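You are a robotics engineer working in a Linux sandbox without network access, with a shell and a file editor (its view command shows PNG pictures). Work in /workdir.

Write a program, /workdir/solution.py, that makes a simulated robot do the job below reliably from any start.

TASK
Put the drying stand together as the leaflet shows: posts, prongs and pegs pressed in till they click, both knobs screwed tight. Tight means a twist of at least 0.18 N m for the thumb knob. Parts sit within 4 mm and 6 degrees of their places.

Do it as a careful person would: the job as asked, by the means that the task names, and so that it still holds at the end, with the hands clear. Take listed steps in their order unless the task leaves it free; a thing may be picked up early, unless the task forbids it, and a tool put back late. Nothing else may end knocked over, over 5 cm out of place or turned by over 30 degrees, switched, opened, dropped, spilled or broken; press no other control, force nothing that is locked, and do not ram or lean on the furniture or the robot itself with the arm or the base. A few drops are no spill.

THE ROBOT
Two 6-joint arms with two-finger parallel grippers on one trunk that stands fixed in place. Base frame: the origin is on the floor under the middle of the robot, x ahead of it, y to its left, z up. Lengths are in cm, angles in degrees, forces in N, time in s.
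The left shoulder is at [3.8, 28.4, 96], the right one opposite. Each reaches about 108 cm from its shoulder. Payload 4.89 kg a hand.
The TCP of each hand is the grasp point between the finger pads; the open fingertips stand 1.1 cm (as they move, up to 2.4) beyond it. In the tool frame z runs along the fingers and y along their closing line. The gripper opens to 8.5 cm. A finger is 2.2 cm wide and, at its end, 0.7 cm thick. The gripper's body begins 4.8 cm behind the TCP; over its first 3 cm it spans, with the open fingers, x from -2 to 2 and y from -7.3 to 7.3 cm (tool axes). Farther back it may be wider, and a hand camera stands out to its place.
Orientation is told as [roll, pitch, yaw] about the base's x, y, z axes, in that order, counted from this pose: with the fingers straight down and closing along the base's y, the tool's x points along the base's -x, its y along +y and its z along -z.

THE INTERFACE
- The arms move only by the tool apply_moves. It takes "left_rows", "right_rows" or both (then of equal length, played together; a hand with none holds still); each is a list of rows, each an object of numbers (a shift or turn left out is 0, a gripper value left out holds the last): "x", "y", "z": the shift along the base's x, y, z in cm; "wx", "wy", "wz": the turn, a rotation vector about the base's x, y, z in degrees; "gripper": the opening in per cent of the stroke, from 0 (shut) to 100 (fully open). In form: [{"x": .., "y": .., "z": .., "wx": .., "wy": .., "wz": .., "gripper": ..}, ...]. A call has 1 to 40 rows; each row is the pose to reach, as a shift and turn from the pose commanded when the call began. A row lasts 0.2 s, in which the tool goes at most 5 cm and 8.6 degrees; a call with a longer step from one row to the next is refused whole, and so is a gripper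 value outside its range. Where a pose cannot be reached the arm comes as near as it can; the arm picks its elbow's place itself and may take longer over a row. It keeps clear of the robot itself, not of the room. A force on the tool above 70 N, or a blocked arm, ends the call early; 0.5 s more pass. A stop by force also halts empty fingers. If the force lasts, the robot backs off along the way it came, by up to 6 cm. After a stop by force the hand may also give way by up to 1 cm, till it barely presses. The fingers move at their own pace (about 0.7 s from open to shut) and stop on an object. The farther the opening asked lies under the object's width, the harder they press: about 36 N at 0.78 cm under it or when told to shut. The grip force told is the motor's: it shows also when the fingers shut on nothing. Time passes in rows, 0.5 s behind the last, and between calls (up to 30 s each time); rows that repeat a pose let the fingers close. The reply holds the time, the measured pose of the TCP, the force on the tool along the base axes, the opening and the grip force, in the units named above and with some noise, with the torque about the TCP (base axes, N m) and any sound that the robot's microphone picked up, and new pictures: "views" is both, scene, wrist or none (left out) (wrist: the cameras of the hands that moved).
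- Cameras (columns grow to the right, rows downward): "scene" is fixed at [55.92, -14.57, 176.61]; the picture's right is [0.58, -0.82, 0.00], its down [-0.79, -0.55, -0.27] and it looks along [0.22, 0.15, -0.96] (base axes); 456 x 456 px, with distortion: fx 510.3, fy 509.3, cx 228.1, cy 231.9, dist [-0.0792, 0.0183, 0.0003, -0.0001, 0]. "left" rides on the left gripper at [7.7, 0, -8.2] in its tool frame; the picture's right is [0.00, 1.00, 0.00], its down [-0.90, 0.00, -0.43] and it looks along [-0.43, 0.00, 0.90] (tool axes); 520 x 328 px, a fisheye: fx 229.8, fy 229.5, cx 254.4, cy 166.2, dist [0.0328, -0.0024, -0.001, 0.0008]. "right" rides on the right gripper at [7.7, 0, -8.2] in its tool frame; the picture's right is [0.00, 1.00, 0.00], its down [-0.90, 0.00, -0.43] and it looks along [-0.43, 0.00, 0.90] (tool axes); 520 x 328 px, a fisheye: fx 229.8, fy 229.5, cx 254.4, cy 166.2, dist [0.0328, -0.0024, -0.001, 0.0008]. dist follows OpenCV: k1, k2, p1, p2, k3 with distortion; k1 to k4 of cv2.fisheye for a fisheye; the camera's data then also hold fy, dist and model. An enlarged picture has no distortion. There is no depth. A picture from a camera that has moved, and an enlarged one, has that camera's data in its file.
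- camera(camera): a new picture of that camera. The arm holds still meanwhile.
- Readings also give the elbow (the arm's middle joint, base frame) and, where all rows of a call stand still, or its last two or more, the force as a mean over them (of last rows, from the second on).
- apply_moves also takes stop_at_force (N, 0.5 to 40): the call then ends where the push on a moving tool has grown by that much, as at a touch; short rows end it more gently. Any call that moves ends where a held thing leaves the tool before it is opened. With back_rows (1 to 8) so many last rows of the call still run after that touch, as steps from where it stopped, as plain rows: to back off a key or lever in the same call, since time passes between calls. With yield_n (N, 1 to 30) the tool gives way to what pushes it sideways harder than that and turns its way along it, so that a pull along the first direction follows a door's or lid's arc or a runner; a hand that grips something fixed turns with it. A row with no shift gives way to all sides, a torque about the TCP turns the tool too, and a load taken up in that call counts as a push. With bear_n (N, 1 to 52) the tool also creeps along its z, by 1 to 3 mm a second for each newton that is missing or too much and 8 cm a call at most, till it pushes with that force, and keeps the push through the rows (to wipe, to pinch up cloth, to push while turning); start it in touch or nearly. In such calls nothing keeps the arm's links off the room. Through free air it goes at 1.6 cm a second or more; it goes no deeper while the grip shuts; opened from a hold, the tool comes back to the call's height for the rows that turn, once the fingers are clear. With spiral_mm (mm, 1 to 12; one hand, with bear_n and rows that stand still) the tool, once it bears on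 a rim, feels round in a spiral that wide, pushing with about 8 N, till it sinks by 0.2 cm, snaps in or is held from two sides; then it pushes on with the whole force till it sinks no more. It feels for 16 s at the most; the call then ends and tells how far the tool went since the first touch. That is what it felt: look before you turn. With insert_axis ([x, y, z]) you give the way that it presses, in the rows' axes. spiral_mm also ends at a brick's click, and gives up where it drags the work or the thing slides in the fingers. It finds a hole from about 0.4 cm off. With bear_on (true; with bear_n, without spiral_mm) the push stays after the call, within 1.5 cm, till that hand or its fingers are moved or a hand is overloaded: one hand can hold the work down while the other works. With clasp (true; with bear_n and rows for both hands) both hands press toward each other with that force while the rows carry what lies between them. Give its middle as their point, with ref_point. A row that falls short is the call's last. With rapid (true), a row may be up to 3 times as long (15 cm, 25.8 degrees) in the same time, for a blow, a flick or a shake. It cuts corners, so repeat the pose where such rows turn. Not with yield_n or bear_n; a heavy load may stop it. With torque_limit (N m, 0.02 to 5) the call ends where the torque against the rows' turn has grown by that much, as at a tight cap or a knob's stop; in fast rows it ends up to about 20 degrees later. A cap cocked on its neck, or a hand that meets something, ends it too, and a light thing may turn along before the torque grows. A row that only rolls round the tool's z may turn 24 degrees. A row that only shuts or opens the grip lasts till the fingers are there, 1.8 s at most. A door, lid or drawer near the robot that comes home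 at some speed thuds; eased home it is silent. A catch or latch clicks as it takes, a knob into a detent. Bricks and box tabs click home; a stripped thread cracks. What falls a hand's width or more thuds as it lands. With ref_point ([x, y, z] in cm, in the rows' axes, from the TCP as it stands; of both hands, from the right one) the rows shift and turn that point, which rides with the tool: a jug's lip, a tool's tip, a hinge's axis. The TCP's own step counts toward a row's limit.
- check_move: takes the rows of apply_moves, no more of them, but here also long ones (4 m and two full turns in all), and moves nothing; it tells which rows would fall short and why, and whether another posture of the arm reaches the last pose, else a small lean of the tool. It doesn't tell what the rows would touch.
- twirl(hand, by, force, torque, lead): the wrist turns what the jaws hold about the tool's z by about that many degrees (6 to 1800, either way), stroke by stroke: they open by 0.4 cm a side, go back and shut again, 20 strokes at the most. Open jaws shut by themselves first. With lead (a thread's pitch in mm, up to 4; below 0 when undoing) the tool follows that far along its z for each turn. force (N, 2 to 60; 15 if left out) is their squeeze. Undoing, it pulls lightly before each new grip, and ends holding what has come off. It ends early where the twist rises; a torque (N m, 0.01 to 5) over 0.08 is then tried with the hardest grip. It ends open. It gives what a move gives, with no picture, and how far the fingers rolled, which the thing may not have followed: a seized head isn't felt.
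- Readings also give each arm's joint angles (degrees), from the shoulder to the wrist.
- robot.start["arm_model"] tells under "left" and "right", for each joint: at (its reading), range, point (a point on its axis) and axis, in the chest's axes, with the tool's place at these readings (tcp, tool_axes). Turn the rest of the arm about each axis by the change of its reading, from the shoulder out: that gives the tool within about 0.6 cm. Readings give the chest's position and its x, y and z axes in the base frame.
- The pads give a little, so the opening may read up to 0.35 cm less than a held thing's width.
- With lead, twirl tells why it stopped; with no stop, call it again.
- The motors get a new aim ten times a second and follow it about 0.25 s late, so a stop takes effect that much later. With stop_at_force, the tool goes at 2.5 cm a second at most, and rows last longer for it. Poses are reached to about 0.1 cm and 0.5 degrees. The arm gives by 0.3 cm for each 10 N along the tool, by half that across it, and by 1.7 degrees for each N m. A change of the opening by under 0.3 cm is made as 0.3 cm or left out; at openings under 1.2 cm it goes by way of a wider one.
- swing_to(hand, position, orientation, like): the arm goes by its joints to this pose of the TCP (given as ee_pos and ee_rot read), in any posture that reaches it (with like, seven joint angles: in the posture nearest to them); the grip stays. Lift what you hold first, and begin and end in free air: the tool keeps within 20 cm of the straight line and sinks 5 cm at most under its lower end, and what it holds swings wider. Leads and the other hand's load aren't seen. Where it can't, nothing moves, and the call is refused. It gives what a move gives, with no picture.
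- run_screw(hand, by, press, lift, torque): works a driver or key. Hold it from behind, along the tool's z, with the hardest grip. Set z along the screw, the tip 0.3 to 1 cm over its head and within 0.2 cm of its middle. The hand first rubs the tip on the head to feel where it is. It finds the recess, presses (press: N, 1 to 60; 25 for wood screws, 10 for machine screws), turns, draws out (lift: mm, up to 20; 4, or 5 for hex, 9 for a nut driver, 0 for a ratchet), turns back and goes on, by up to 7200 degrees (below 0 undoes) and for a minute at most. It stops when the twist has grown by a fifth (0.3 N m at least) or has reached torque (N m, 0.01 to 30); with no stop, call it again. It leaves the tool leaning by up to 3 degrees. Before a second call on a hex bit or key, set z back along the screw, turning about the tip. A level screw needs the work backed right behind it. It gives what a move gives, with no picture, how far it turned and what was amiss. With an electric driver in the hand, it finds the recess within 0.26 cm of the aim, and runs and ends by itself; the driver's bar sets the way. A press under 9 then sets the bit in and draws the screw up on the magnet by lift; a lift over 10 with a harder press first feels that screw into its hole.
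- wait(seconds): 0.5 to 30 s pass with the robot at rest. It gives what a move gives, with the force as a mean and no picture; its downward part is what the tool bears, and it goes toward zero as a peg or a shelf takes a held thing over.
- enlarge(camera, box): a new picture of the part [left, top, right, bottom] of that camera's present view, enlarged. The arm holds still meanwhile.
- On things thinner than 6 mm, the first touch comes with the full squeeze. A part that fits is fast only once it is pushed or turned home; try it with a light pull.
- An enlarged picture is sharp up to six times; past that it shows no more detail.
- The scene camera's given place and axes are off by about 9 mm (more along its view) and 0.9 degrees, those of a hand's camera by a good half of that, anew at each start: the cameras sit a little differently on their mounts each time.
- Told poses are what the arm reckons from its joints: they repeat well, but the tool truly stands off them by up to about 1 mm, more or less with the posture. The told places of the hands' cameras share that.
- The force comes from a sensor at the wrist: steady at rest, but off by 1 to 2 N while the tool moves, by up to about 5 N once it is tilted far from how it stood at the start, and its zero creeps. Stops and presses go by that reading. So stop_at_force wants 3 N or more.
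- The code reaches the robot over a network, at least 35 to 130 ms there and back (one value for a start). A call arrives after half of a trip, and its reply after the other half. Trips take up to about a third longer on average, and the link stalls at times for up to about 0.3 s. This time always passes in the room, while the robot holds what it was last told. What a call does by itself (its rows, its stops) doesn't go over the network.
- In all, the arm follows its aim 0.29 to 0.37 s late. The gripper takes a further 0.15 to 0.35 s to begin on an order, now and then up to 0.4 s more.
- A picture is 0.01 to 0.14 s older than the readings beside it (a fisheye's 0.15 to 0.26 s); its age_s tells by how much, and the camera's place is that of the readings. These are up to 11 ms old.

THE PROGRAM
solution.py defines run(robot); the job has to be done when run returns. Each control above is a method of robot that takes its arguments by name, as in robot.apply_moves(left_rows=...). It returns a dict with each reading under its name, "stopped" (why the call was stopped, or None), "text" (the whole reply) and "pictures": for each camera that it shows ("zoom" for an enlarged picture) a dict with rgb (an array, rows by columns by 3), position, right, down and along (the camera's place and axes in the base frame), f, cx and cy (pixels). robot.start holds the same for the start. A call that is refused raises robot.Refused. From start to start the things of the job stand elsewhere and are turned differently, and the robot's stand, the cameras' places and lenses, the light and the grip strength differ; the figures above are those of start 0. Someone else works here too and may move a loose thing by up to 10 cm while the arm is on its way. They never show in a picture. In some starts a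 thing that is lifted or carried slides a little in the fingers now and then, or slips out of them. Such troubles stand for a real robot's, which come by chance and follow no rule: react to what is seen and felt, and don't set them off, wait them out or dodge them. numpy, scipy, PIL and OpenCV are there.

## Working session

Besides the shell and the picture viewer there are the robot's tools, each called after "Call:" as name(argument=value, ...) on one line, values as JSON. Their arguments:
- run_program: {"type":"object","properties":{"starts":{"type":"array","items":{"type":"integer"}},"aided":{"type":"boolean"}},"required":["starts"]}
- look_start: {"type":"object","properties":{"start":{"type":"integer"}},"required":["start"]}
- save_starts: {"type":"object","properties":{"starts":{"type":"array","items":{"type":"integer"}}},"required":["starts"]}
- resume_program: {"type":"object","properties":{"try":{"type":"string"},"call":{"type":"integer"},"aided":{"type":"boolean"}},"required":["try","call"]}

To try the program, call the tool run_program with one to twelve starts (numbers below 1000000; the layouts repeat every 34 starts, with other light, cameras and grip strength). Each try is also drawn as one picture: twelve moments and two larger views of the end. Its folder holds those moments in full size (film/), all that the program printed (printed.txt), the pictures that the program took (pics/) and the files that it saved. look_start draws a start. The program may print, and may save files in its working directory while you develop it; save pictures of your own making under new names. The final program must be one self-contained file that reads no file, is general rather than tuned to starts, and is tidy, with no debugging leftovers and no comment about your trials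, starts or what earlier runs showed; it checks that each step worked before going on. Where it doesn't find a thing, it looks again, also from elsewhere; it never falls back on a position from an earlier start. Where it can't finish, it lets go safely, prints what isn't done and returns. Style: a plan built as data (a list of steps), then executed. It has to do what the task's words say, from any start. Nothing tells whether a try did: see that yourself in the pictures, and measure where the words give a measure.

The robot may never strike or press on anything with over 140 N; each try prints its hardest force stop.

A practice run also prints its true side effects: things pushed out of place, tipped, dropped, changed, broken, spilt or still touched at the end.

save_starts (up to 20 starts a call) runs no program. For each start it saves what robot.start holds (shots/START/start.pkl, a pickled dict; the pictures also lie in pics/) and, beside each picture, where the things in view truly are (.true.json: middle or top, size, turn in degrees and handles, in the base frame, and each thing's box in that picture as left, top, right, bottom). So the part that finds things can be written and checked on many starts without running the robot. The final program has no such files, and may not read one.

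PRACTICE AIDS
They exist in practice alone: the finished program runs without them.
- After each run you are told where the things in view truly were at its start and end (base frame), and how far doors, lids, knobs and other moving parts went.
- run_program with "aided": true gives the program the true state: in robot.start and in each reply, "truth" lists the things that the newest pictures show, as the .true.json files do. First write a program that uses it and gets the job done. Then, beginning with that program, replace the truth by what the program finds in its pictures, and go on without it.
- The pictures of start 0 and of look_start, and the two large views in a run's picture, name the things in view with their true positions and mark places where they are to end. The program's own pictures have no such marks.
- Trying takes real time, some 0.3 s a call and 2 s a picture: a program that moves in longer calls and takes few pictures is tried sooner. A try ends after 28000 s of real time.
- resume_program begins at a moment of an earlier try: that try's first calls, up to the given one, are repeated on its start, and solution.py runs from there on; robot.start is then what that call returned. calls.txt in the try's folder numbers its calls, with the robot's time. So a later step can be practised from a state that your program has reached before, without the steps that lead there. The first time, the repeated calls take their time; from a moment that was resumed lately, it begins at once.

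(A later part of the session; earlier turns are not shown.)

```bash
cd /workdir; cat src/40_planning.py src/50_vision.py
```

```text
# ---------------------------------------------------------------------------- planning

TILTS = {0: 0.5, 12: 0.1, 22: 0.0, 31: 0.1, 39: 0.4, 46: 0.8, 53: 1.5, 60: 2.5,
         -12: 0.9, -24: 1.5, -36: 2.5}
PAD_HEIGHTS = {"post": (15.2, 16.4), "prong": (13.0, 13.9), "peg": (7.5, 8.4), "holder": (7.4, 8.2)}
APPROACH, LIFT = 6.0, 3.2
SAFE = 2.0


def grips(shape):
    """Ways to hold a part, each a tool pose in the part's frame with a cost."""
    tip = fingertip(shape.width)
    for tilt, cost in TILTS.items():
        sin, cos = np.sin(np.radians(tilt)), np.cos(np.radians(tilt))
        if shape.name in PAD_HEIGHTS:
            for rank, height in enumerate(PAD_HEIGHTS[shape.name]):
                grip = tool_pose((0, 0, height), 0, tilt) @ pose((0, 0, PAD_LENGTH / 2 - tip))
                yield grip, cost + 0.5 * rank
        elif shape is KNOB and abs(tilt) < 50:
            across = 0.4 * sin
            back = (0.85 - (PAD_HALF_WIDTH - abs(across)) * abs(sin)) / cos
            yield tool_pose((0, 0, 1.2), 0, tilt) @ pose((-across, 0, back - tip)), abs(tilt) / 25
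        elif shape.name == "rail" and abs(tilt) < 40:
            for along, (depth, depth_cost) in itertools.product((5, 4, 6.5, 2.5, 0),
                                                                ((1.5, 0), (0.9, 0.4))):
                edge = (-along, 0, shape.height - depth + PAD_HALF_WIDTH * abs(sin))
                unseen = max(0, 4.5 + min(tilt, 0) / 6 - along)
                yield (tool_pose(edge, 0, tilt) @ pose((0, 0, -tip)),
                       abs(tilt) / 25 + depth_cost + 0.5 * unseen + 0.05 * along)


def shallow_grips(shape, tilts):
    """Ways to take a part that lies on its side, with the fingertips just clear of the ground."""
    depth, tip = min(shape.width / 2 - 0.22, 1.3), fingertip(shape.width)
    for (rank, share), tilt in itertools.product(enumerate((0.78, 0.62, 0.46, 0.3)), tilts):
        across = np.sign(tilt) * (depth - PAD_HALF_WIDTH * abs(np.cos(np.radians(tilt))))
        yield (tool_pose((across, 0, share * shape.height), 0, tilt) @ pose((0, 0, -tip)),
               abs(abs(tilt) - np.median(np.abs(tilts))) / 20 + 0.5 * rank ** 2 / 3)


def onward_grips(part):
    """Ways to take a part as it lies, with which it can be held upright."""
    if lean(part.pose) < 55:
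        return list(grips(part.shape))
    return list(shallow_grips(part.shape, (46, 54, 62, 70)))


def relay_grips(part):
    """Ways to take a part as it lies, only to put it down again."""
    shape, slant = part.shape, lean(part.pose)
    middle = shape.height / 2 * UP
    if slant > 135:
        return [(turned(grip, (180, 0, 0), middle), cost) for grip, cost in grips(shape)]
    ways = list(grips(shape)) if slant < 55 else []
    if shape in (RAIL, KNOB) and slant > 4:
        ways += [(turned(grip, (roll, 0, 0), middle), cost + abs(roll) / 15)
                 for grip, cost in ways for roll in (13, -13, 26, -26) if cost < 1.6]
    if shape.name != "rail" and slant > 20:
        ways += shallow_grips(shape, [side * tilt for side in (1, -1) for tilt in range(46, 135, 11)])
    return ways


def equivalents(shape, frame, step=10):
    """All poses in which a part looks the same as in this one."""
    count = shape.symmetry or 360 // step
    return np.array([frame @ yawed(360 * i / count) for i in range(count)])


def opening(shape):
    """How far the fingers open to take a part or to leave it."""
    return shape.width + 1.3


def load_spheres(shape, grip):
    """The spheres of a part that is held with this grip, in the tool frame."""
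    return np.c_[place(inverse(grip), shape.core), shape.spheres[:, 3]]


def strain(joints):
    """A cost for postures near the arm's limits."""
    return (np.maximum(0, 32 - joints[..., 2]) / 10 + np.maximum(0, np.abs(joints[..., 5]) - 120) / 60
            + np.abs(joints[..., 4] - 90) / 60 + np.abs(joints[..., 5]) / 500)


def crowding(room):
    """A cost for a small clearance; infinite for none."""
    return np.where(room > 0.08, 3 * np.maximum(0, 1 - room / 1.2) ** 2, np.inf)


@dataclass
class Visit:
    """The tool's pose where it takes or leaves a part, and the shift that frees the open hand.

    For a knob, sweep is how far the hand can turn it from there in one stroke.
    """
    tool: np.ndarray
    away: np.ndarray
    cost: float
    sweep: float = 0.0


def room_to_work(hand, shape, joints, solids):
    """The arm's clearance with the fingers on a part, and with them opened from it."""
    spheres = np.vstack([hand_spheres(shape.width), hand_spheres(opening(shape))])
    return arm_clearance(hand, joints, spheres, solids)


def best_visit(hand, shape, grip, frames, rise, solids):
    """The best of these poses of a part for a grip; the part has to go up and down by rise."""
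    tools = frames @ grip
    low, high = solve(hand, tools), solve(hand, shifted(tools, rise * UP))
    keep = in_range(low) & in_range(high) & (np.abs(low - high).max(axis=1) < 60)
    if not keep.any():
        return None
    frames, tools, low, high = frames[keep], tools[keep], low[keep], high[keep]
    spread = hand_spheres(opening(shape))
    room = np.min([room_to_work(hand, shape, low + (high - low) / rise, solids),
                   arm_clearance(hand, high, hand_spheres(shape.width), solids),
                   np.maximum(0.2, arm_clearance(hand, high, load_spheres(shape, grip), solids))], axis=0)
    cost = (crowding(room) + crowding(room_to_work(hand, shape, low, solids)) / 4
            + np.maximum(strain(low), strain(high)))
    best = None
    for i in np.argsort(cost)[:4]:
        if np.isinf(cost[i]) or (best and best.cost <= cost[i]):
            break
        own = [solid.at(frames[i]) for solid in shape.solids]
        for rank, way in enumerate((-tools[i, :3, 2], frames[i, :3, 2], UP)):
            line = np.array([shifted(tools[i], way * far) for far in np.linspace(0.9, APPROACH, 8)])
            joints = solve(hand, line)
            others = arm_clearance(hand, joints, spread, solids)
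            if np.abs(joints - low[i]).max() < 60 and hand_clearance(line, spread, own).min() > 0:
                total = (cost[i] - crowding(room[i]) + crowding(min(room[i], others.min()))
                         + crowding(others[-1] - 0.3) / 2 + 0.2 * rank)
                if total < (best.cost if best else np.inf):
                    best = Visit(tools[i], way * APPROACH, float(total))
    return best


def best_sweep(hand, grip, frame, rise, solids):
    """The visit from which a hand can turn a knob in this pose farthest clockwise."""
    frames = equivalents(KNOB, frame)[::-1]
    joints, landing = solve(hand, frames @ grip), solve(hand, shifted(frames @ grip, UP))
    free = in_range(landing) & (np.maximum(strain(joints), strain(landing)) < 2.2)
    free &= np.minimum(room_to_work(hand, KNOB, joints, solids) + 0.6,
                       room_to_work(hand, KNOB, landing, solids)) > 0.7
    onward = free & np.roll(free, -1) & (np.abs(joints - np.roll(joints, -1, axis=0)).max(axis=1) < 22)
    sweeps = np.array([10 * np.cumprod(np.roll(onward, -i)[:27]).sum() for i in range(len(frames))])
    for i in np.argsort(-sweeps, kind="stable")[:8]:
        visit = sweeps[i] >= 60 and best_visit(hand, KNOB, grip, frames[i][None], rise, solids)
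        if visit:
            return Visit(visit.tool, visit.away, visit.cost / 2 + 300 / sweeps[i], sweeps[i])
    return None


@dataclass
class Goal:
    """A pose for a part, to which it comes straight down by rise."""
    frame: np.ndarray
    rise: float
    is_screwed: bool = False

    def visit(self, hand, shape, grip, solids):
        if self.is_screwed:
            return best_sweep(hand, grip, self.frame, self.rise, solids)
        return best_visit(hand, shape, grip, equivalents(shape, self.frame), self.rise, solids)


@dataclass
class Transfer:
    """A way to take a part to a goal."""
    part: Thing
    goal: Goal
    hand: str
    grip: np.ndarray
    pick: Visit
    leave: Visit
    cost: float


def plan_transfer(part, goal, solids, choices=None):
    """The easiest way for either hand to take a part to a goal, by one of these grips; or None."""
    shape, best = part.shape, None
    choices = sorted(choices or onward_grips(part), key=lambda choice: choice[1])
    for (grip, cost), hand in itertools.product(choices, HANDS):
        if best and best.cost <= cost + 0.5:
            break
        pick = Goal(part.pose, LIFT).visit(hand, shape, grip, solids)
        if not pick or (best and best.cost <= cost + pick.cost):
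            continue
        leave = goal.visit(hand, shape, grip, solids)
        if leave and not (best and best.cost <= cost + pick.cost + leave.cost):
            best = Transfer(part, goal, hand, grip, pick, leave, cost + pick.cost + leave.cost)
    return best


def plan_push(point, solids):
    """The easiest way to bring the lowest edge of the shut fingers to a point, as (hand, tool); or None."""
    ways = []
    for tilt, hand in itertools.product(TILTS, HANDS):
        edge = pose((-np.clip(tilt / 15, -1, 1), 0, -fingertip(0)))
        tools = np.array([tool_pose(point, azimuth, tilt) @ edge for azimuth in range(0, 360, 15)])
        joints = solve(hand, tools)
        costs = crowding(arm_clearance(hand, joints, hand_spheres(0), solids) - 0.5) + strain(joints)
        ways += [(cost + abs(tilt) / 15, hand, tool) for cost, tool in zip(costs, tools) if cost < np.inf]
    return min(ways, key=lambda way: way[0])[1:] if ways else None


def free_spots(shape, roll, solids):
    """Poses on the table, with room all round, in which a part may rest for a while; the nearest first."""
    spots = sorted(grid((68, 86), (-36, 48), 3), key=lambda spot: np.hypot(3 * (spot[0] - 71), spot[1]))
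    frames = [resting(shape, TABLE, yaw, roll) for yaw in (range(0, 360, 30) if roll else [90])]
    things = [solid for solid in solids if solid not in ROOM]
    for spot, frame in itertools.product(spots, frames):
        points = place(frame, shape.core) + spot
        if points[:, 0].min() > 66 and clearance(points, shape.spheres[:, 3], things) > 2.9:
            yield shifted(frame, spot)


def plan_relay(part, goal, solids):
    """A way to put a part down on the table so that it lies better for its goal, or None.

    A rail on its edge and a knob on its side may be let go leaning, from where they tip flat.
    """
    shape = RAIL if part.shape is RAIL_ON_EDGE else part.shape
    choices = [(grip, cost) for grip, cost in relay_grips(part)
               if any(Goal(part.pose, LIFT).visit(hand, part.shape, grip, solids) for hand in HANDS)]
    rolls = [] if shape in RODS else [0]
    if shape is not RAIL and lean(part.pose) > 20:
        rolls.append(shape.lying)
    for roll in rolls if choices else []:
        tips = (42, -42) if part.shape is RAIL_ON_EDGE else (0, 24) if shape is KNOB else (0,)
        for spot in itertools.islice(free_spots(shape, roll, solids), 150 if roll else 20):
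            rest = Thing(shape, spot)
            ground = rest.middle * (1, 1, 0)
            onward = Goal(pose(ground + TABLE * UP), LIFT) if roll and shape is KNOB else goal
            for tip in tips if plan_transfer(rest, onward, solids) else []:
                frame = shifted(resting(part.shape, TABLE + 0.3, heading(spot), roll + tip), ground)
                turns = (0, 90, 180, 270) if tip and shape is KNOB and not roll else (0,)
                for turn in turns:
                    down = Goal(turned(frame, turn * UP, ground), LIFT)
                    transfer = plan_transfer(part, down, solids, choices)
                    if transfer:
                        return transfer
    return None


class Router:
    """Finds a path in joint space on which the arm, the hand and its load keep clear."""

    SPREAD = np.array([9.0, 12.0, 18.0, 20.0, 18.0, 35.0])
    WEIGHT = np.array([1.5, 1.5, 1.0, 0.6, 0.6, 0.45])
    random = np.random.default_rng(0)

    def __init__(self, hand, spheres, solids, start, goal):
        self.hand, self.spheres, self.solids = hand, spheres, solids
        self.ends = solve(hand, np.array([start, goal]))
        self.end_points = np.array([start[:3, 3], goal[:3, 3]])
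        self.end_room = self.room(self.ends)[0]

    def room(self, joints):
        tools, centres = forward(self.hand, joints)
        return np.minimum(hand_clearance(tools, self.spheres, self.solids),
                          clearance(centres, ARM_RADII, self.solids)), tools[:, :3, 3]

    def is_free(self, first, second):
        """Whether a straight piece keeps SAFE, or near the ends nearly the room found there."""
        count = int(self.distance(first, second) / 0.8) + 2
        joints = np.linspace(first, second, count)
        for part in (joints[::5], joints):
            room, points = self.room(part)
            far = length(points[:, None] - self.end_points)
            wanted = np.minimum(SAFE, (self.end_room - 0.25 * np.abs(self.end_room) - 0.02
                                       + 0.1 * far).min(axis=1))
            if (room < wanted).any():
                return False
        return True

    def distance(self, first, second):
        return length((first - second) * self.WEIGHT)

    def sample(self):
        while True:
            share = self.random.choice([0, 1, self.random.random()])
            joints = self.ends[0] + share * (self.ends[1] - self.ends[0])
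            joints = joints + self.SPREAD * self.random.normal(size=6) * self.random.uniform(0.1, 1.2)
            joints[1] -= self.random.uniform(0, 10)
            if in_range(joints):
                return joints

    def escapes(self):
        """Postures straight above and behind either end, the nearest first."""
        for far, tool in itertools.product((4, 8, 13, 20, 28), forward(self.hand, self.ends)[0]):
            home = -outward_to(self.hand, tool[:3, 3])
            for way in (UP, -tool[:3, 2], UP + 0.5 * home, 0.4 * UP + home):
                joints = solve(self.hand, shifted(tool, far * unit(way)))[0]
                if in_range(joints):
                    yield joints

    def connect(self, tries=1200):
        """Grow a tree from either end until the two can be joined."""
        trees = [[[self.ends[0]]], [[self.ends[1]]]]
        for joints in itertools.chain(self.escapes(), (self.sample() for _ in range(tries))):
            if self.room(joints[None])[0][0] < min(self.end_room.min(), SAFE) - 0.1:
                continue
            branches = []
            for tree in trees:
                nearest = sorted(tree, key=lambda branch: self.distance(branch[-1], joints))[:2]
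                branch = next((b for b in nearest if self.is_free(b[-1], joints)), None)
                if branch:
                    tree.append(branch + [joints])
                    branches.append(branch)
            if len(branches) == 2:
                return branches[0] + [joints] + branches[1][::-1]
        return None

    def shorten(self, path):
        for _ in range(25):
< truncated lines 319-398 >
        frame = self.frame
        local = (points - frame[:3, 3]) @ frame[:3, :3]
        flat, depth, k = local[..., :2], local[..., 2:], self.distortion
        if self.model == "fisheye":
            radius = length(flat)[..., None] + 1e-9
            angle = np.minimum(np.arctan2(radius, depth), 1.5)
            flat = flat / radius * angle * np.polyval([*k[::-1], 1], angle ** 2)
        else:
            flat = flat / np.maximum(depth, 0.01)
            if self.model:
                square = np.minimum((flat ** 2).sum(axis=-1, keepdims=True), 1)
                tangent = np.array([k[3], k[2]])
                flat = (flat * (np.polyval([k[4], k[1], k[0], 1], square) + 2 * (flat @ tangent)[..., None])
                        + square * tangent)
        return flat * self.focal + self.centre

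    def within(self, pixels, margin=2.0):
        margin = np.asarray(margin)[..., None]
        inside = ((pixels > margin) & (pixels < self.size - 1 - margin)).all(axis=-1)
        if self.model == "fisheye":
            inside &= length(pixels - self.centre) < 0.47 * self.size[0] - margin[..., 0]
        return inside

    @staticmethod
    def sample(layers, pixels):
        flat = pixels.reshape(-1, 2).astype(np.float32)
        padded = np.resize(flat, (len(flat) // 1000 + 1, 1000, 2))
        values = cv2.remap(layers, padded, None, cv2.INTER_LINEAR, borderMode=cv2.BORDER_REPLICATE)
        return values.reshape(-1, 3)[:len(flat)].reshape(*pixels.shape[:-1], 3)

    def commonest_hue(self):
        """The colour that most of the table's working area shows, which is the grey mat's."""
        pixels = self.pixels(grid((66, 96), (-25, 45), 1.0) + TABLE * UP)
        hues = self.sample(self.hues, pixels[self.within(pixels)])
        hues = hues[hues[:, 2] > -1.4, :2]
        alike = length(hues[::5, None] - hues) < 0.03
        return hues[alike[alike.sum(axis=1).argmax()]].mean(axis=0)

    def differs(self, earlier, points):
        """Which points look different from how they did in an earlier picture taken from the same place."""
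        change = cv2.GaussianBlur(self.hues - earlier.hues, (0, 0), 1.2)
        change = cv2.dilate(np.abs(change), np.ones((5, 5)))
        return contrast(self.sample(change, self.pixels(points)), 0) > 0.3

    def shows(self, points, solids):
        """Which points lie in the picture with neither the robot nor a solid in front."""
        eye = self.eye
        rays, far = unit(points - eye), length(points - eye)
        free = self.within(self.pixels(points))
        centres = self.screens[:, :3] - eye
        along = rays @ centres.T
        free &= ~((along > 0) & (along - self.screens[:, 3] < far[:, None])
                  & (length(centres) ** 2 - along ** 2 < self.screens[:, 3] ** 2)).any(axis=1)
        for solid in solids:
            free &= solid.entry(eye, rays) > far - 0.15
        return free


def likeness(hues, colour):
    """How well these hues fit a colour, from 0 to 1; the hue of a highlight is less sure."""
    start, end, spread = COLOURS[colour]
    glare = hues[..., 2] + 1.5 * np.maximum(hues[..., 0] - 0.15, 0)
    spread = spread * (1 + 4 * np.clip(glare - 0.15, 0, 1.2) ** 1.5)
    run, offset = np.subtract(end, start), hues[..., :2] - start
    offset = offset - np.clip(offset @ run / (run @ run), 0, 1)[..., None] * run
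    return np.exp(-0.5 * (offset ** 2).sum(axis=-1) / spread ** 2)


def contrast(first, second):
    return length((first - second) * (3, 3, 1))


def border_likeness(inner, outer, colour):
    """How well pairs of hues fit the inside and the outside of an edge of a thing of this colour."""
    step = inner[..., 2] - outer[..., 2]
    if colour == "dark":
        return np.clip(-step / 0.35, 0, 1)
    if colour in ("steel", "rim"):
        return np.minimum(1, contrast(inner, outer) / 0.25) * likeness(inner, colour)
    same_light = np.exp(-(np.maximum(step, 0) / 0.2) ** 2) if colour != "board" else 1
    return likeness(inner, colour) * (1 - likeness(outer, colour) * same_light)


@dataclass
class Edges:
    """Points on a thing's edges, in its frame, each with its tangent and the way to the outside."""
    points: np.ndarray
    tangents: np.ndarray
    outward: np.ndarray
    colours: np.ndarray

    def __getitem__(self, chosen):
        return Edges(*(values[chosen] for values in vars(self).values()))

    def __len__(self):
        return len(self.points)


def trace(polygon, normal, spacing, fewest, colour):
    """Evenly spaced edge points round a convex polygon; normal(points) is the plane's normal there."""
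    sides = np.roll(polygon, -1, axis=0) - polygon
    run = np.r_[0, np.cumsum(length(sides))]
    count = int(max(fewest, run[-1] / spacing))
    along = (np.arange(count) + 0.5) * run[-1] / count
    side = np.searchsorted(run, along) - 1
    tangents = unit(sides[side])
    points = polygon[side] + (along - run[side])[:, None] * tangents
    outward = unit(np.cross(tangents, normal(points)))
    outward *= np.sign((outward * (points - polygon.mean(axis=0))).sum(axis=1))[:, None]
    return Edges(points, tangents, outward, np.full(count, colour, "U8"))


def outline(shape, frame, eye, spacing, fewest=20):
    """The edges that a thing in this pose shows to the eye: its silhouette, holes and rims."""
    eye = place(inverse(frame), eye)
    found = []
    for solid in shape.solids:
        if not solid.colour:
            continue
        rays = unit(solid.corners - eye)
        axis = unit(rays.mean(axis=0))
        flat = (rays / np.maximum(rays @ axis, 0.02)[:, None]) @ np.linalg.svd(axis[None])[2][1:].T
        hull = cv2.convexHull(np.float32(1000 * flat), returnPoints=False)[:, 0]
        edges = trace(solid.corners[hull], lambda points: points - eye, spacing, fewest, solid.colour)
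        rays = unit(edges.points + 0.04 * edges.outward - eye)
        bare = np.ones(len(edges), bool)
        for other in shape.solids:
            if other is not solid and other.colour == solid.colour:
                bare &= np.isinf(other.entry(eye, rays))
        found.append(edges[bare])
    for polygons, colour in ((shape.holes, "dark"), (shape.rims, "rim")):
        found += [trace(polygon, lambda points: UP, spacing, fewest, colour) for polygon in polygons
                  if unit(eye - polygon[0])[2] * (1 if polygon[0, 2] else -1) > 0.25]
    return Edges(*map(np.concatenate, zip(*(vars(edges).values() for edges in found))))


def visible_outline(thing, view, things, spacing=None):
    spacing = spacing or max(5 * view.blur / view.scale(thing.middle),
                             thing.shape.girth / (160 if view.model else 600))
    edges = outline(thing.shape, thing.pose, view.eye, spacing)
    others = [solid for other in things if other is not thing for solid in other.solids]
    points = place(thing.pose, edges.points + 0.04 * edges.outward)
    return edges[view.shows(points, others + thing.solids)]


def pad_marks(tool, gap, eye):
    """The finger pads and their free edges, which show a hand's camera where it sits."""
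    tip = fingertip(gap) - 0.3
    pads = Shape("pads", [box((-PAD_HALF_WIDTH, PAD_HALF_WIDTH), (side, side + np.copysign(0.7, side)),
                              (tip - PAD_LENGTH, tip), "dark") for side in (gap / 2, -gap / 2)])
    edges = outline(pads, tool, eye, 0.1)
    across, behind = np.abs(edges.points[:, 1]) - gap / 2, tip - edges.points[:, 2]
    return Thing(pads, tool), edges[(behind < 0.4) | (across < 0.01) & (behind < 1.5)]


def measure_edges(view, frame, edges, reach):
    """Look across each edge point, up to reach to either side, for the edge in the picture.

    Gives the pixels found, the normals there, and how well each looks like the edge sought.
    """
    points = place(frame, edges.points)
    pixels = view.pixels(points)
    along = unit(view.pixels(points + 0.01 * edges.tangents @ frame[:3, :3].T) - pixels)
    normals = along[:, ::-1] * (1, -1)
    out = view.pixels(points + 0.01 * edges.outward @ frame[:3, :3].T) - pixels
    normals *= np.sign((normals * out).sum(axis=1))[:, None]
    radius = np.clip(reach * view.scale(points), 1.5 * view.blur, 40)
    depth = round(3.5 * view.blur)
    count = int(2 * radius.max()) + depth + 1
    offsets = np.arange(-count, count + 1) / 2
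    lines = pixels[:, None] + offsets[:, None] * normals[:, None]
    tones = sum(view.sample(view.tones, lines + side * along[:, None]) for side in (-1, 0, 1)) / 3
    slope = 2 * ndimage.gaussian_filter1d(tones, 1.3 * view.blur, axis=1, order=1)
    strength = length(slope)
    hues = view.sample(view.hues, lines)
    inner, outer = np.roll(hues, depth, axis=1), np.roll(hues, -depth, axis=1)
    fit = np.zeros(strength.shape)
    for colour in set(edges.colours):
        rows = edges.colours == colour
        fit[rows] = border_likeness(inner[rows], outer[rows], colour)
    peak = (strength >= np.roll(strength, 1, axis=1)) & (strength > np.roll(strength, -1, axis=1))
    peak &= (np.abs(offsets) <= radius[:, None]) & (strength > 2.5 / view.blur)
    merit = peak * np.sqrt(strength) * (fit + 0.1) * np.exp(-0.5 * (offsets / radius[:, None]) ** 2)
    rows, best = np.arange(len(edges)), merit[:, 1:-1].argmax(axis=1) + 1
    before, top, after = (strength[rows, best + step] for step in (-1, 0, 1))
    offset = offsets[best] + 0.25 * (before - after) / np.minimum(before - 2 * top + after, -1e-6)
    seen = pixels + offset[:, None] * normals
    found = (merit[rows, best] > 0) & view.within(seen, 3 * view.blur)
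    return np.where(found[:, None], seen, pixels), normals, found * (fit[rows, best] + 0.1) / 1.1


def refine(loose, views, things, reaches, cameras=()):
    """Fit things, and the mounts of cameras, to the edges in the views.

    loose maps each thing to how far it may well be off: three shifts and three turns, along
    its own axes and about its hinge.  Gives for each thing the share of its edges that fit, as
    a mean over their colours.
    """
    starts = {thing: thing.pose for thing in loose}
    scales = np.array([*loose.values()] + [(0.6, 0.6, 0.6, 0.6, 0.6, 0.6)] * len(cameras), float)

    def adopt(values):
        changes = values.reshape(-1, 6) * scales
        for (thing, start), change in zip(starts.items(), changes):
            thing.pose = start @ pose(thing.hinge + change[:3], change[3:]) @ pose(-thing.hinge)
        for camera, change in zip(cameras, changes[len(starts):]):
            camera.mount = change

    def misses(thing, view, edges, seen, normals):
        return ((view.pixels(place(thing.pose, edges.points)) - seen) * normals).sum(axis=1)

    def residuals(values):
        adopt(values)
        return np.concatenate([values] + [weight * misses(*sight) for sight, weight in weighted])

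    values = np.concatenate([np.zeros(6 * len(starts))] + [camera.mount / 0.6 for camera in cameras])
    for reach in reaches:
        sights = []
        for view in views:
            subjects = [(thing, visible_outline(thing, view, things)) for thing in loose]
            for thing, edges in subjects + (view.marks if cameras and reach < 0.5 else []):
                if len(edges):
                    seen, normals, fit = measure_edges(view, thing.pose, edges, reach)
                    noise = max(0.45 * view.blur, reach * view.scale(thing.middle) / 6)
                    sights.append(((thing, view, edges, seen, normals), fit, noise))
        for _ in range(3):
            weighted = [(sight, np.sqrt(fit / (noise ** 2 + misses(*sight) ** 2 / 2) / 4))
                        for sight, fit, noise in sights]
            values = least_squares(residuals, values, method="lm", max_nfev=2).x
            adopt(values)
    tallies = {thing: {} for thing in loose}
    for sight, fit, noise in sights:
        good, colours = (fit > 0.3) * np.exp(-0.5 * (misses(*sight) / noise / 1.8) ** 2), sight[2].colours
        for colour in set(colours):
            tallies.get(sight[0], {}).setdefault(colour, []).extend(good[colours == colour])
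    return {thing: np.mean([np.mean(good) for good in kinds.values() if len(good) > 8] or [0.0])
            for thing, kinds in tallies.items()}


def agreement(thing, views, things):
    """How closely a thing's edges lie on those in the views, from 0 to 1.

    In each view the few edges that run across count as much as those that run upright.
    """
    shares = []
    for view in views:
        edges = visible_outline(thing, view, things, 3 * view.blur / view.scale(thing.middle))
        if len(edges):
            seen, normals, fit = measure_edges(view, thing.pose, edges, 0.1)
            misses = length(seen - view.pixels(place(thing.pose, edges.points))) / view.blur
            good, across = (fit > 0.3) * np.exp(-0.5 * misses ** 2), np.abs(normals[:, 1]) > 0.7
            shares += [good[some].mean() for some in (across, ~across) if some.sum() > 4]
    return np.mean(shares or [0.0])


def scores_in(view, shape, frame, shifts, things, depth, count):
    """How well the colours on either side of a thing's edges fit, from 0 to 1, for each shift.

    Edges that cannot be seen, or along which the colour changes, count as a poor fit.
    """
    edges = outline(shape, frame, view.eye, shape.girth / 60, 4)
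    edges = edges[np.unique(np.linspace(0, len(edges) - 1, count).astype(int))]
    points = place(frame, edges.points)
    steps = depth * np.array([-edges.outward, edges.outward, -edges.tangents, edges.tangents])
    pixels = view.pixels((points + steps @ frame[:3, :3].T)[:, None] + shifts[:, None])
    known = view.within(pixels[1])
    if things is not None:
        known &= view.shows(points + shifts.mean(axis=0),
                            [solid for other in things for solid in other.solids])
    inner, outer, behind, ahead = (view.sample(view.hues, side) for side in pixels)
    across, along = contrast(inner, outer) ** 2, contrast(behind, ahead) ** 2
    fit = across / (across + 2 * along + 1e-4)
    for colour in set(edges.colours):
        some = edges.colours == colour
        fit[:, some] *= border_likeness(inner[:, some], outer[:, some], colour)
    weights = np.where(known, 1, 0.3)
    return (weights * np.where(known, fit, 0.2)).sum(axis=1) / weights.sum(axis=1)


def search(shape, frames, shifts, views, depth, things=None):
    """Try a thing in these poses, each moved by these shifts; gives (score, pose), the best first.

    If the shifts are small, things may list what can hide it.
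    """
    results = []
    for frame in frames:
        alive = shifts
        for count, survivors in ((14, 400), (90, 150))[len(shifts) < 300:]:
            scores = np.mean([scores_in(view, shape, frame, alive, things, depth, count)
                              for view in views], axis=0)
            best = np.argsort(-scores)[:survivors]
            alive, scores = alive[best], scores[best]
        results += [(score, shifted(frame, shift)) for score, shift in zip(scores, alive)]
    return sorted(results, key=lambda result: -result[0])
```

```bash
cd /workdir; sed -n 315,345p src/40_planning.py; sed -n 1,60p src/50_vision.py; cat src/60_body.py src/70_cell.py
```

```text
        return None

    def shorten(self, path):
        for _ in range(25):
            i = self.random.integers(1, len(path) - 1)
            before, after = path[i - 1], path[i + 1]
            if self.is_free(before, after):
                del path[i]
                if len(path) == 2:
                    break
                continue
            toward = before + self.random.random() * (after - before)
            nearer = path[i] + self.random.uniform(0.15, 0.5) * (toward - path[i])
            if self.is_free(before, nearer) and self.is_free(nearer, after):
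                path[i] = nearer
        return path

    def path(self):
        """The corners of a free path from the start to the goal, or None."""
        if np.isnan(self.ends).any():
            return None
        if self.is_free(*self.ends):
            return list(self.ends)
        path = self.connect()
        return path and self.shorten(path)


# ---------------------------------------------------------------------------- seeing

# A colour is a stretch in the plane (log R/G, log G/B), counted from the grey of the mat.
COLOURS = {"white": ((-0.06, -0.02), (0.015, 0.015), 0.028),
           "rim": ((-0.11, -0.11), (0.08, 0.08), 0.04),
           "steel": ((-0.04, -0.04), (0.27, 0.33), 0.07),
           "cream": ((0.0, 0.17), (0.09, 0.35), 0.04),
           "wood": ((0.15, 0.23), (0.29, 0.44), 0.035),
           "board": ((0.2, 0.14), (0.3, 0.26), 0.028),
           "green": ((-0.18, 0.25), (-0.29, 0.41), 0.055)}
TONES = np.array([[0.3, 2, 0], [0.5, -2, 2], [0.2, 0, -2]], np.float32)
PIXEL_OFFSET = 0.25
WHITE_LEVEL = 264


@dataclass
class Camera:
    """What has been learnt about a camera: the error of its mount, and its colour cast."""
    mount: np.ndarray = field(default_factory=lambda: np.zeros(6))
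    grey: np.ndarray = None


class View:
    """One picture with its lens, and the spheres of the robot that hide part of it."""

    def __init__(self, picture, camera, screens):
        self.camera, self.screens, self.marks = camera, screens, []
        left, _, right = np.linalg.svd(np.c_[picture["right"], picture["down"], picture["along"]])
        self.told = pose(picture["position"])
        self.told[:3, :3] = left @ right
        self.model, self.distortion = picture.get("model"), picture.get("dist")
        self.focal = np.array([picture["f"], picture.get("fy", picture["f"])])
        self.centre = np.array([picture["cx"], picture["cy"]]) - PIXEL_OFFSET * bool(self.model)
        self.blur = 1.0 if self.model else 1.6
        rgb = picture["rgb"].astype(np.float32)
        self.size = np.array(rgb.shape[1::-1])
        self.tones = rgb @ TONES
        light = -np.log(1 - cv2.GaussianBlur(rgb, (0, 0), 0.6 * self.blur) / WHITE_LEVEL)
        red, green, blue = cv2.split(np.log(light + 0.015))
        self.hues = cv2.merge([red - green, green - blue, green])
        if camera.grey is None:
            camera.grey = self.commonest_hue()
        self.hues[..., :2] -= camera.grey

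    @property
    def frame(self):
        return self.told @ pose(self.camera.mount[:3], self.camera.mount[3:])

    @property
    def eye(self):
        return self.frame[:3, 3]

    def scale(self, points):
        """How many pixels a centimetre takes at these points."""
        return self.focal[0] / length(points - self.eye)

    def pixels(self, points):
        frame = self.frame
        local = (points - frame[:3, 3]) @ frame[:3, :3]

# ---------------------------------------------------------------------------- moving

MOST_ROWS = 40
TOUCH = 4.0
GIVE_DOWN, GIVE_ASIDE = 0.052, 0.03


class Trouble(Exception):
    """A step did not go as planned; weight tells how much patience that uses up."""

    def __init__(self, why, weight=1):
        super().__init__(why)
        self.weight = weight


def eased(efforts):
    """Where the rows of a move lie, as shares of it, given its effort (in rows) so far at each share."""
    total = efforts[-1]
    count = int(np.ceil(total + 1.5))
    speeds = np.minimum(1, 0.35 * np.minimum(np.arange(count) + 1, count - np.arange(count)))
    while speeds.sum() < total:
        speeds = np.insert(speeds, count // 2, 1.0)
    return np.interp(np.cumsum(speeds) / speeds.sum() * total, efforts,
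                     np.linspace(0, 1, len(efforts)))


def nearest_on(path, tool):
    """The pose on a path that is nearest to the tool's."""
    fine = np.linspace(path[:-1], path[1:], 20).reshape(-1, 4, 4)
    best = fine[length(((fine - tool) * (15, 15, 15, 1)).reshape(-1, 16)).argmin()]
    return pose(best[:3, 3], Rotation.from_matrix(best[:3, :3]).as_rotvec(degrees=True))


class Body:
    """The robot's controls, in terms of absolute poses; heard holds the sounds that catches have made."""

    def __init__(self, robot):
        self.robot = robot
        self.readings = dict(robot.start)
        self.aim = {hand: self.tool(hand) for hand in HANDS}
        self.cameras = {name: Camera() for name in (*HANDS, "scene")}
        self.idle = {hand: np.zeros(3) for hand in HANDS}
        self.heard = set()

    def tool(self, hand):
        turn = Rotation.from_euler("xyz", self.readings[hand + "_ee_rot"], degrees=True)
        return pose(self.readings[hand + "_ee_pos"], turn.as_rotvec(degrees=True)) @ TOOL_DOWN

    def gap(self, hand):
        return self.readings[hand + "_finger_gap"]

    def force(self, hand):
        return np.array(self.readings.get(hand + "_mean force") or self.readings[hand + "_contact_force"])

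    def torque(self, hand):
        return np.array(self.readings[hand + "_ft_torque"])

    def listen(self, reply):
        self.heard.update(re.findall("snap|pop", str(reply.get("heard"))))
        return reply

    def send(self, hand, rows, **options):
        """One call of apply_moves; gives why it was stopped, or None."""
        try:
            self.readings = self.listen(self.robot.apply_moves(**{hand + "_rows": rows}, **options))
        except self.robot.Refused as refusal:
            raise Trouble(str(refusal)) from refusal
        return self.readings["stopped"]

    def play(self, hand, tools, pressing=False, **options):
        """Go through these poses, one a row; gives why the arm was stopped, or None."""
        for first in range(0, len(tools), MOST_ROWS):
            chunk, aim = np.array(tools[first:first + MOST_ROWS]), self.aim[hand]
            rows, last = [], np.zeros(3)
            for shift, turn in zip(chunk[:, :3, 3] - aim[:3, 3], turn_between(aim, chunk)):
                last = min(turn, turn - 360 * unit(turn), key=lambda way: length(way - last))
                rows.append(dict(zip(("x", "y", "z", "wx", "wy", "wz"), map(float, [*shift, *last]))))
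            stopped = self.send(hand, rows, **options)
            tool = self.tool(hand)
            aim = nearest_on([aim, *chunk], tool) if stopped else chunk[-1]
            astray = length(tool[:3, 3] - aim[:3, 3]) > 0.3 or length(turn_between(tool, aim)) > 1.5
            self.aim[hand] = tool if astray and (stopped or not pressing) else aim
            if stopped:
                return stopped
        return None

    def line(self, hand, goal, step=2.5, **options):
        """Go straight to a pose, by at most step a row."""
        start = self.aim[hand]
        shift, turn = goal[:3, 3] - start[:3, 3], turn_between(start, goal)
        shares = eased([0, max(length(shift) / step, length(turn) / 6, 0.01)])
        tools = [shifted(turned(start, share * turn, start[:3, 3]), share * shift) for share in shares]
        return self.play(hand, tools + tools[-1:], **options)

    def shift(self, hand, shift, step=2.5, **options):
        return self.line(hand, shifted(self.aim[hand], shift), step, **options)

    def nudge(self, hand, turn, about):
        """Make a small turn by way of a larger one, which the arm follows more exactly."""
        goal = turned(self.aim[hand], turn, about)
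        self.line(hand, shifted(turned(goal, 1.6 * unit(turn), about), 0.3 * UP))
        return self.play(hand, [goal] * 3)

    def pause(self, hand):
        """Hold still, for new readings."""
        self.play(hand, [self.aim[hand]] * 3, pressing=True)

    def tare(self, hand):
        """Note what the force sensor reads while the tool touches nothing."""
        self.pause(hand)
        self.idle[hand] = self.force(hand)

    def bearing(self, hand):
        """How hard the tool pushes down."""
        return (self.force(hand) - self.idle[hand])[2]

    def bear_more(self, hand, force):
        """Move the aim so that a tool that rests on something pushes down this much harder, and straight."""
        aside = np.clip(self.force(hand) - self.idle[hand], -4, 4) * (1, 1, 0)
        goal = shifted(self.aim[hand], GIVE_ASIDE * aside - GIVE_DOWN * force * UP)
        return self.play(hand, [goal] * 3, pressing=True)

    def bear(self, hand, force):
        """Push down with about this force."""
        for _ in range(5):
            missing = force - self.bearing(hand)
            if abs(missing) < 1 + 0.05 * force:
                return
            self.bear_more(hand, np.clip(missing, -20, 8))

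    def relax(self, hand):
        """Stop pushing and pulling."""
        goal = self.aim[hand].copy()
        goal[:3, 3] = self.tool(hand)[:3, 3]
        return self.play(hand, [goal] * 3, pressing=True)

    def follow(self, hand, corners):
        """Go along a path in joint space, slowing down at its corners."""
        tools = []
        for start, end in zip(corners, corners[1:]):
            fine = forward(hand, np.linspace(start, end, 60))[0]
            efforts = np.maximum(length(np.diff(fine[:, :3, 3], axis=0)) / 4.2,
                                 length(turn_between(fine[:-1], fine[1:])) / 7.5) + 1e-6
            shares = eased(np.r_[0, np.cumsum(efforts)])
            tools += list(forward(hand, start + shares[:, None] * (end - start))[0])
        return self.play(hand, tools + tools[-1:])

    def grip(self, hand, gap):
        """Set the fingers' opening and wait for them."""
        row = {"gripper": float(np.clip(100 * gap / STROKE, 0, 100))}
        return self.send(hand, [row, row])

    def screens(self):
        """The spheres of both arms and hands, which hide things from the cameras."""
        spheres = []
        for hand in HANDS:
            tool, on_hand = self.tool(hand), hand_spheres(self.gap(hand))[:-2]
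            spheres += [np.c_[place(tool, on_hand[:, :3]), on_hand[:, 3]],
                        np.c_[forward(hand, solve(hand, tool))[1][0], ARM_RADII]]
        return np.vstack(spheres)

    def look(self, camera):
        picture = self.listen(self.robot.camera(camera=camera))["pictures"][camera]
        view = View(picture, self.cameras[camera], self.screens())
        if camera in HANDS:
            view.marks = [pad_marks(self.tool(camera), self.gap(camera), view.eye)]
        return view

    def zoom(self, camera, view, points):
        """An enlarged picture of the part of a fresh view that shows these points."""
        pixels = view.pixels(np.asarray(points))
        half = np.clip(np.ptp(pixels, axis=0).max() / 2, view.size[0] / 11, view.size.min() / 2 - 1)
        middle = np.clip((pixels.min(axis=0) + pixels.max(axis=0)) / 2, half, view.size - half - 1)
        corners = [round(value) for value in (*(middle - half), *(middle + half))]
        picture = self.listen(self.robot.enlarge(camera=camera, box=corners))["pictures"]["zoom"]
        return View(picture, self.cameras[camera], self.screens())


# ---------------------------------------------------------------------------- getting about

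PARKED = {"left": tool_pose((42, 40, 108), 0, 0), "right": tool_pose((42, -47, 108), 0, 0)}
NEAREST_WALL, ELBOW_ROOM = 62.0, 49.0
TALLEST = TABLE + 21
UNSEEN = {BASE: box((TABLE_EDGE, 140), (-110, 110), (0, TALLEST)),
          BOARD: box((TABLE_EDGE, 140), (-110, 110), (0, TALLEST)),
          LEAFLET: box((100, 140), (-110, 110), (0, TABLE + 28))}


class Cell:
    """The robot among the things that it knows of.

    The arms keep to the right of wall, which lies at most ELBOW_ROOM to the left of the base.
    """

    def __init__(self, robot):
        self.body = Body(robot)
        self.things = []
        self.wall = NEAREST_WALL
        self.held = {}
        self.lost = []
        self.scene = self.first_scene = None
        self.taken_from, self.attempts = None, 0
        self.way_out = APPROACH * UP

    def all(self, shape):
        return [thing for thing in self.things if thing.shape.name == shape.name]

    @property
    def base(self):
        return self.all(BASE)[0]

    def in_seat(self, step):
        """The part that is known to be in a step's place, or None."""
        return next((part for part in self.all(step.shape)
                     if part.seat is not None and length(part.seat[:2, 3] - step.spot) < 1), None)

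    def follow_base(self):
        """Keep the fitted parts with the base after it has been measured anew."""
        for thing in self.things:
            if thing.seat is not None:
                thing.pose = self.base.pose @ thing.seat

    def forget(self, *things):
        """Give up the places of things; the board and its rods are only known together."""
        if any(thing.shape in (BOARD, *RODS) for thing in things):
            things += tuple(thing for thing in self.things
                            if thing.is_loose and thing.shape in (BOARD, *RODS))
        self.things = [thing for thing in self.things if thing not in things]
        self.lost = [*things, *self.lost]
        self.scene = None

    def solids(self, *without):
        """The obstacles: the room, the known things, and the space where tall ones may yet be."""
        without = [*without, *self.held.values()]
        return (ROOM + [box((-25, 140), (self.wall, 140), (0, 200))]
                + [solid for shape, solid in UNSEEN.items() if not self.all(shape)]
                + [solid for thing in self.things if thing not in without for solid in thing.solids])

    def spheres(self, hand):
        """The spheres of a hand and of what it holds, in the tool frame."""
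        load = [load_spheres(self.held[hand].shape, self.held[hand].grip)] if hand in self.held else []
        return np.vstack([hand_spheres(self.body.gap(hand)), *load])

    def is_parked(self, hand):
        return length(self.body.tool(hand)[:3, 3] - PARKED[hand][:3, 3]) < 2

    def carried(self, hand):
        """The part in a hand, with its pose brought up to date."""
        part = self.held[hand]
        part.pose = self.body.tool(hand) @ inverse(part.grip)
        return part

    def travel(self, hand, goal):
        """Take a hand, with what it holds, to a pose by a free path, the other arm out of the way."""
        body, other = self.body, HANDS[hand == "left"]
        if goal is not PARKED[hand] and not self.is_parked(other):
            self.travel(other, PARKED[other])
        start, spheres = body.aim[hand], self.spheres(hand)
        solids = [solid for solid in self.solids() + arm_solids(other, body.tool(other))
                  if solid not in UNSEEN.values() or hand_clearance(start, spheres, [solid]) > 0]
        corners = Router(hand, spheres, solids, start, goal).path()
        if not corners:
            body.shift(hand, 2 * unit(UP - start[:3, 2]), step=0.4, stop_at_force=2 * TOUCH)
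            raise Trouble("no free path")
        stopped = body.follow(hand, corners)
        if hand in self.held:
            self.carried(hand)
        if stopped:
            self.scene = None
            raise Trouble(stopped)

    def free_near(self, hand, tool):
        """The nearest pose above or behind this one that the arm reaches with room to spare, or None."""
        home = -outward_to(hand, tool[:3, 3])
        shifts = sorted(itertools.product(range(0, 40, 2), range(0, 20, 2)), key=lambda s: np.hypot(*s))
        tools = np.array([shifted(tool, up * UP + back * home) for back, up in shifts])
        joints = solve(hand, tools)
        room = arm_clearance(hand, joints, self.spheres(hand), self.solids())
        free = np.flatnonzero((room > SAFE + 0.2) & (joints[:, 2] > 22))
        return tools[free[0]] if len(free) else None

    def park(self):
        """Lift each hand out from among the things, and take it beside the table."""
        for hand in HANDS:
            if self.is_parked(hand):
                continue
            tool, spheres = self.body.aim[hand], self.spheres(hand)
            rise = TALLEST + SAFE - (place(tool, spheres[:, :3])[:, 2] - spheres[:, 3]).min()
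            above = self.free_near(hand, shifted(tool, rise * UP)) if rise > 0 else None
            if above is not None:
                self.travel(hand, above)
            self.travel(hand, PARKED[hand])

    def viewpoint(self, hand, point, distance, aside, tilt):
        """A free pose from which the hand's camera sees a point, turned aside from the arm's line."""
        line = outward_to(hand, point)
        tool = tool_pose(point, np.degrees(np.arctan2(line[1], line[0])) + aside, tilt)
        return self.free_near(hand, tool @ pose(-CAMERA - distance * unit(np.array([-0.2, 0, 1]))))

    def views_of(self, point, distance, angles, hand=None):
        """Pictures of a point from an empty hand's camera, one for each (aside, tilt) in reach."""
        empty = [other for other in HANDS if other not in self.held]
        hand = hand or min(empty, key=lambda other: length(point - PARKED[other][:3, 3])
                           + 25 * self.is_parked(other))
        views = []
        for aside, tilt in angles:
            tool = self.viewpoint(hand, point, distance, aside, tilt)
            if tool is not None:
                self.travel(hand, tool)
                if self.body.gap(hand) < KNOB.width:
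                    self.body.grip(hand, opening(KNOB))
                views.append(self.body.look(hand))
        return views
```

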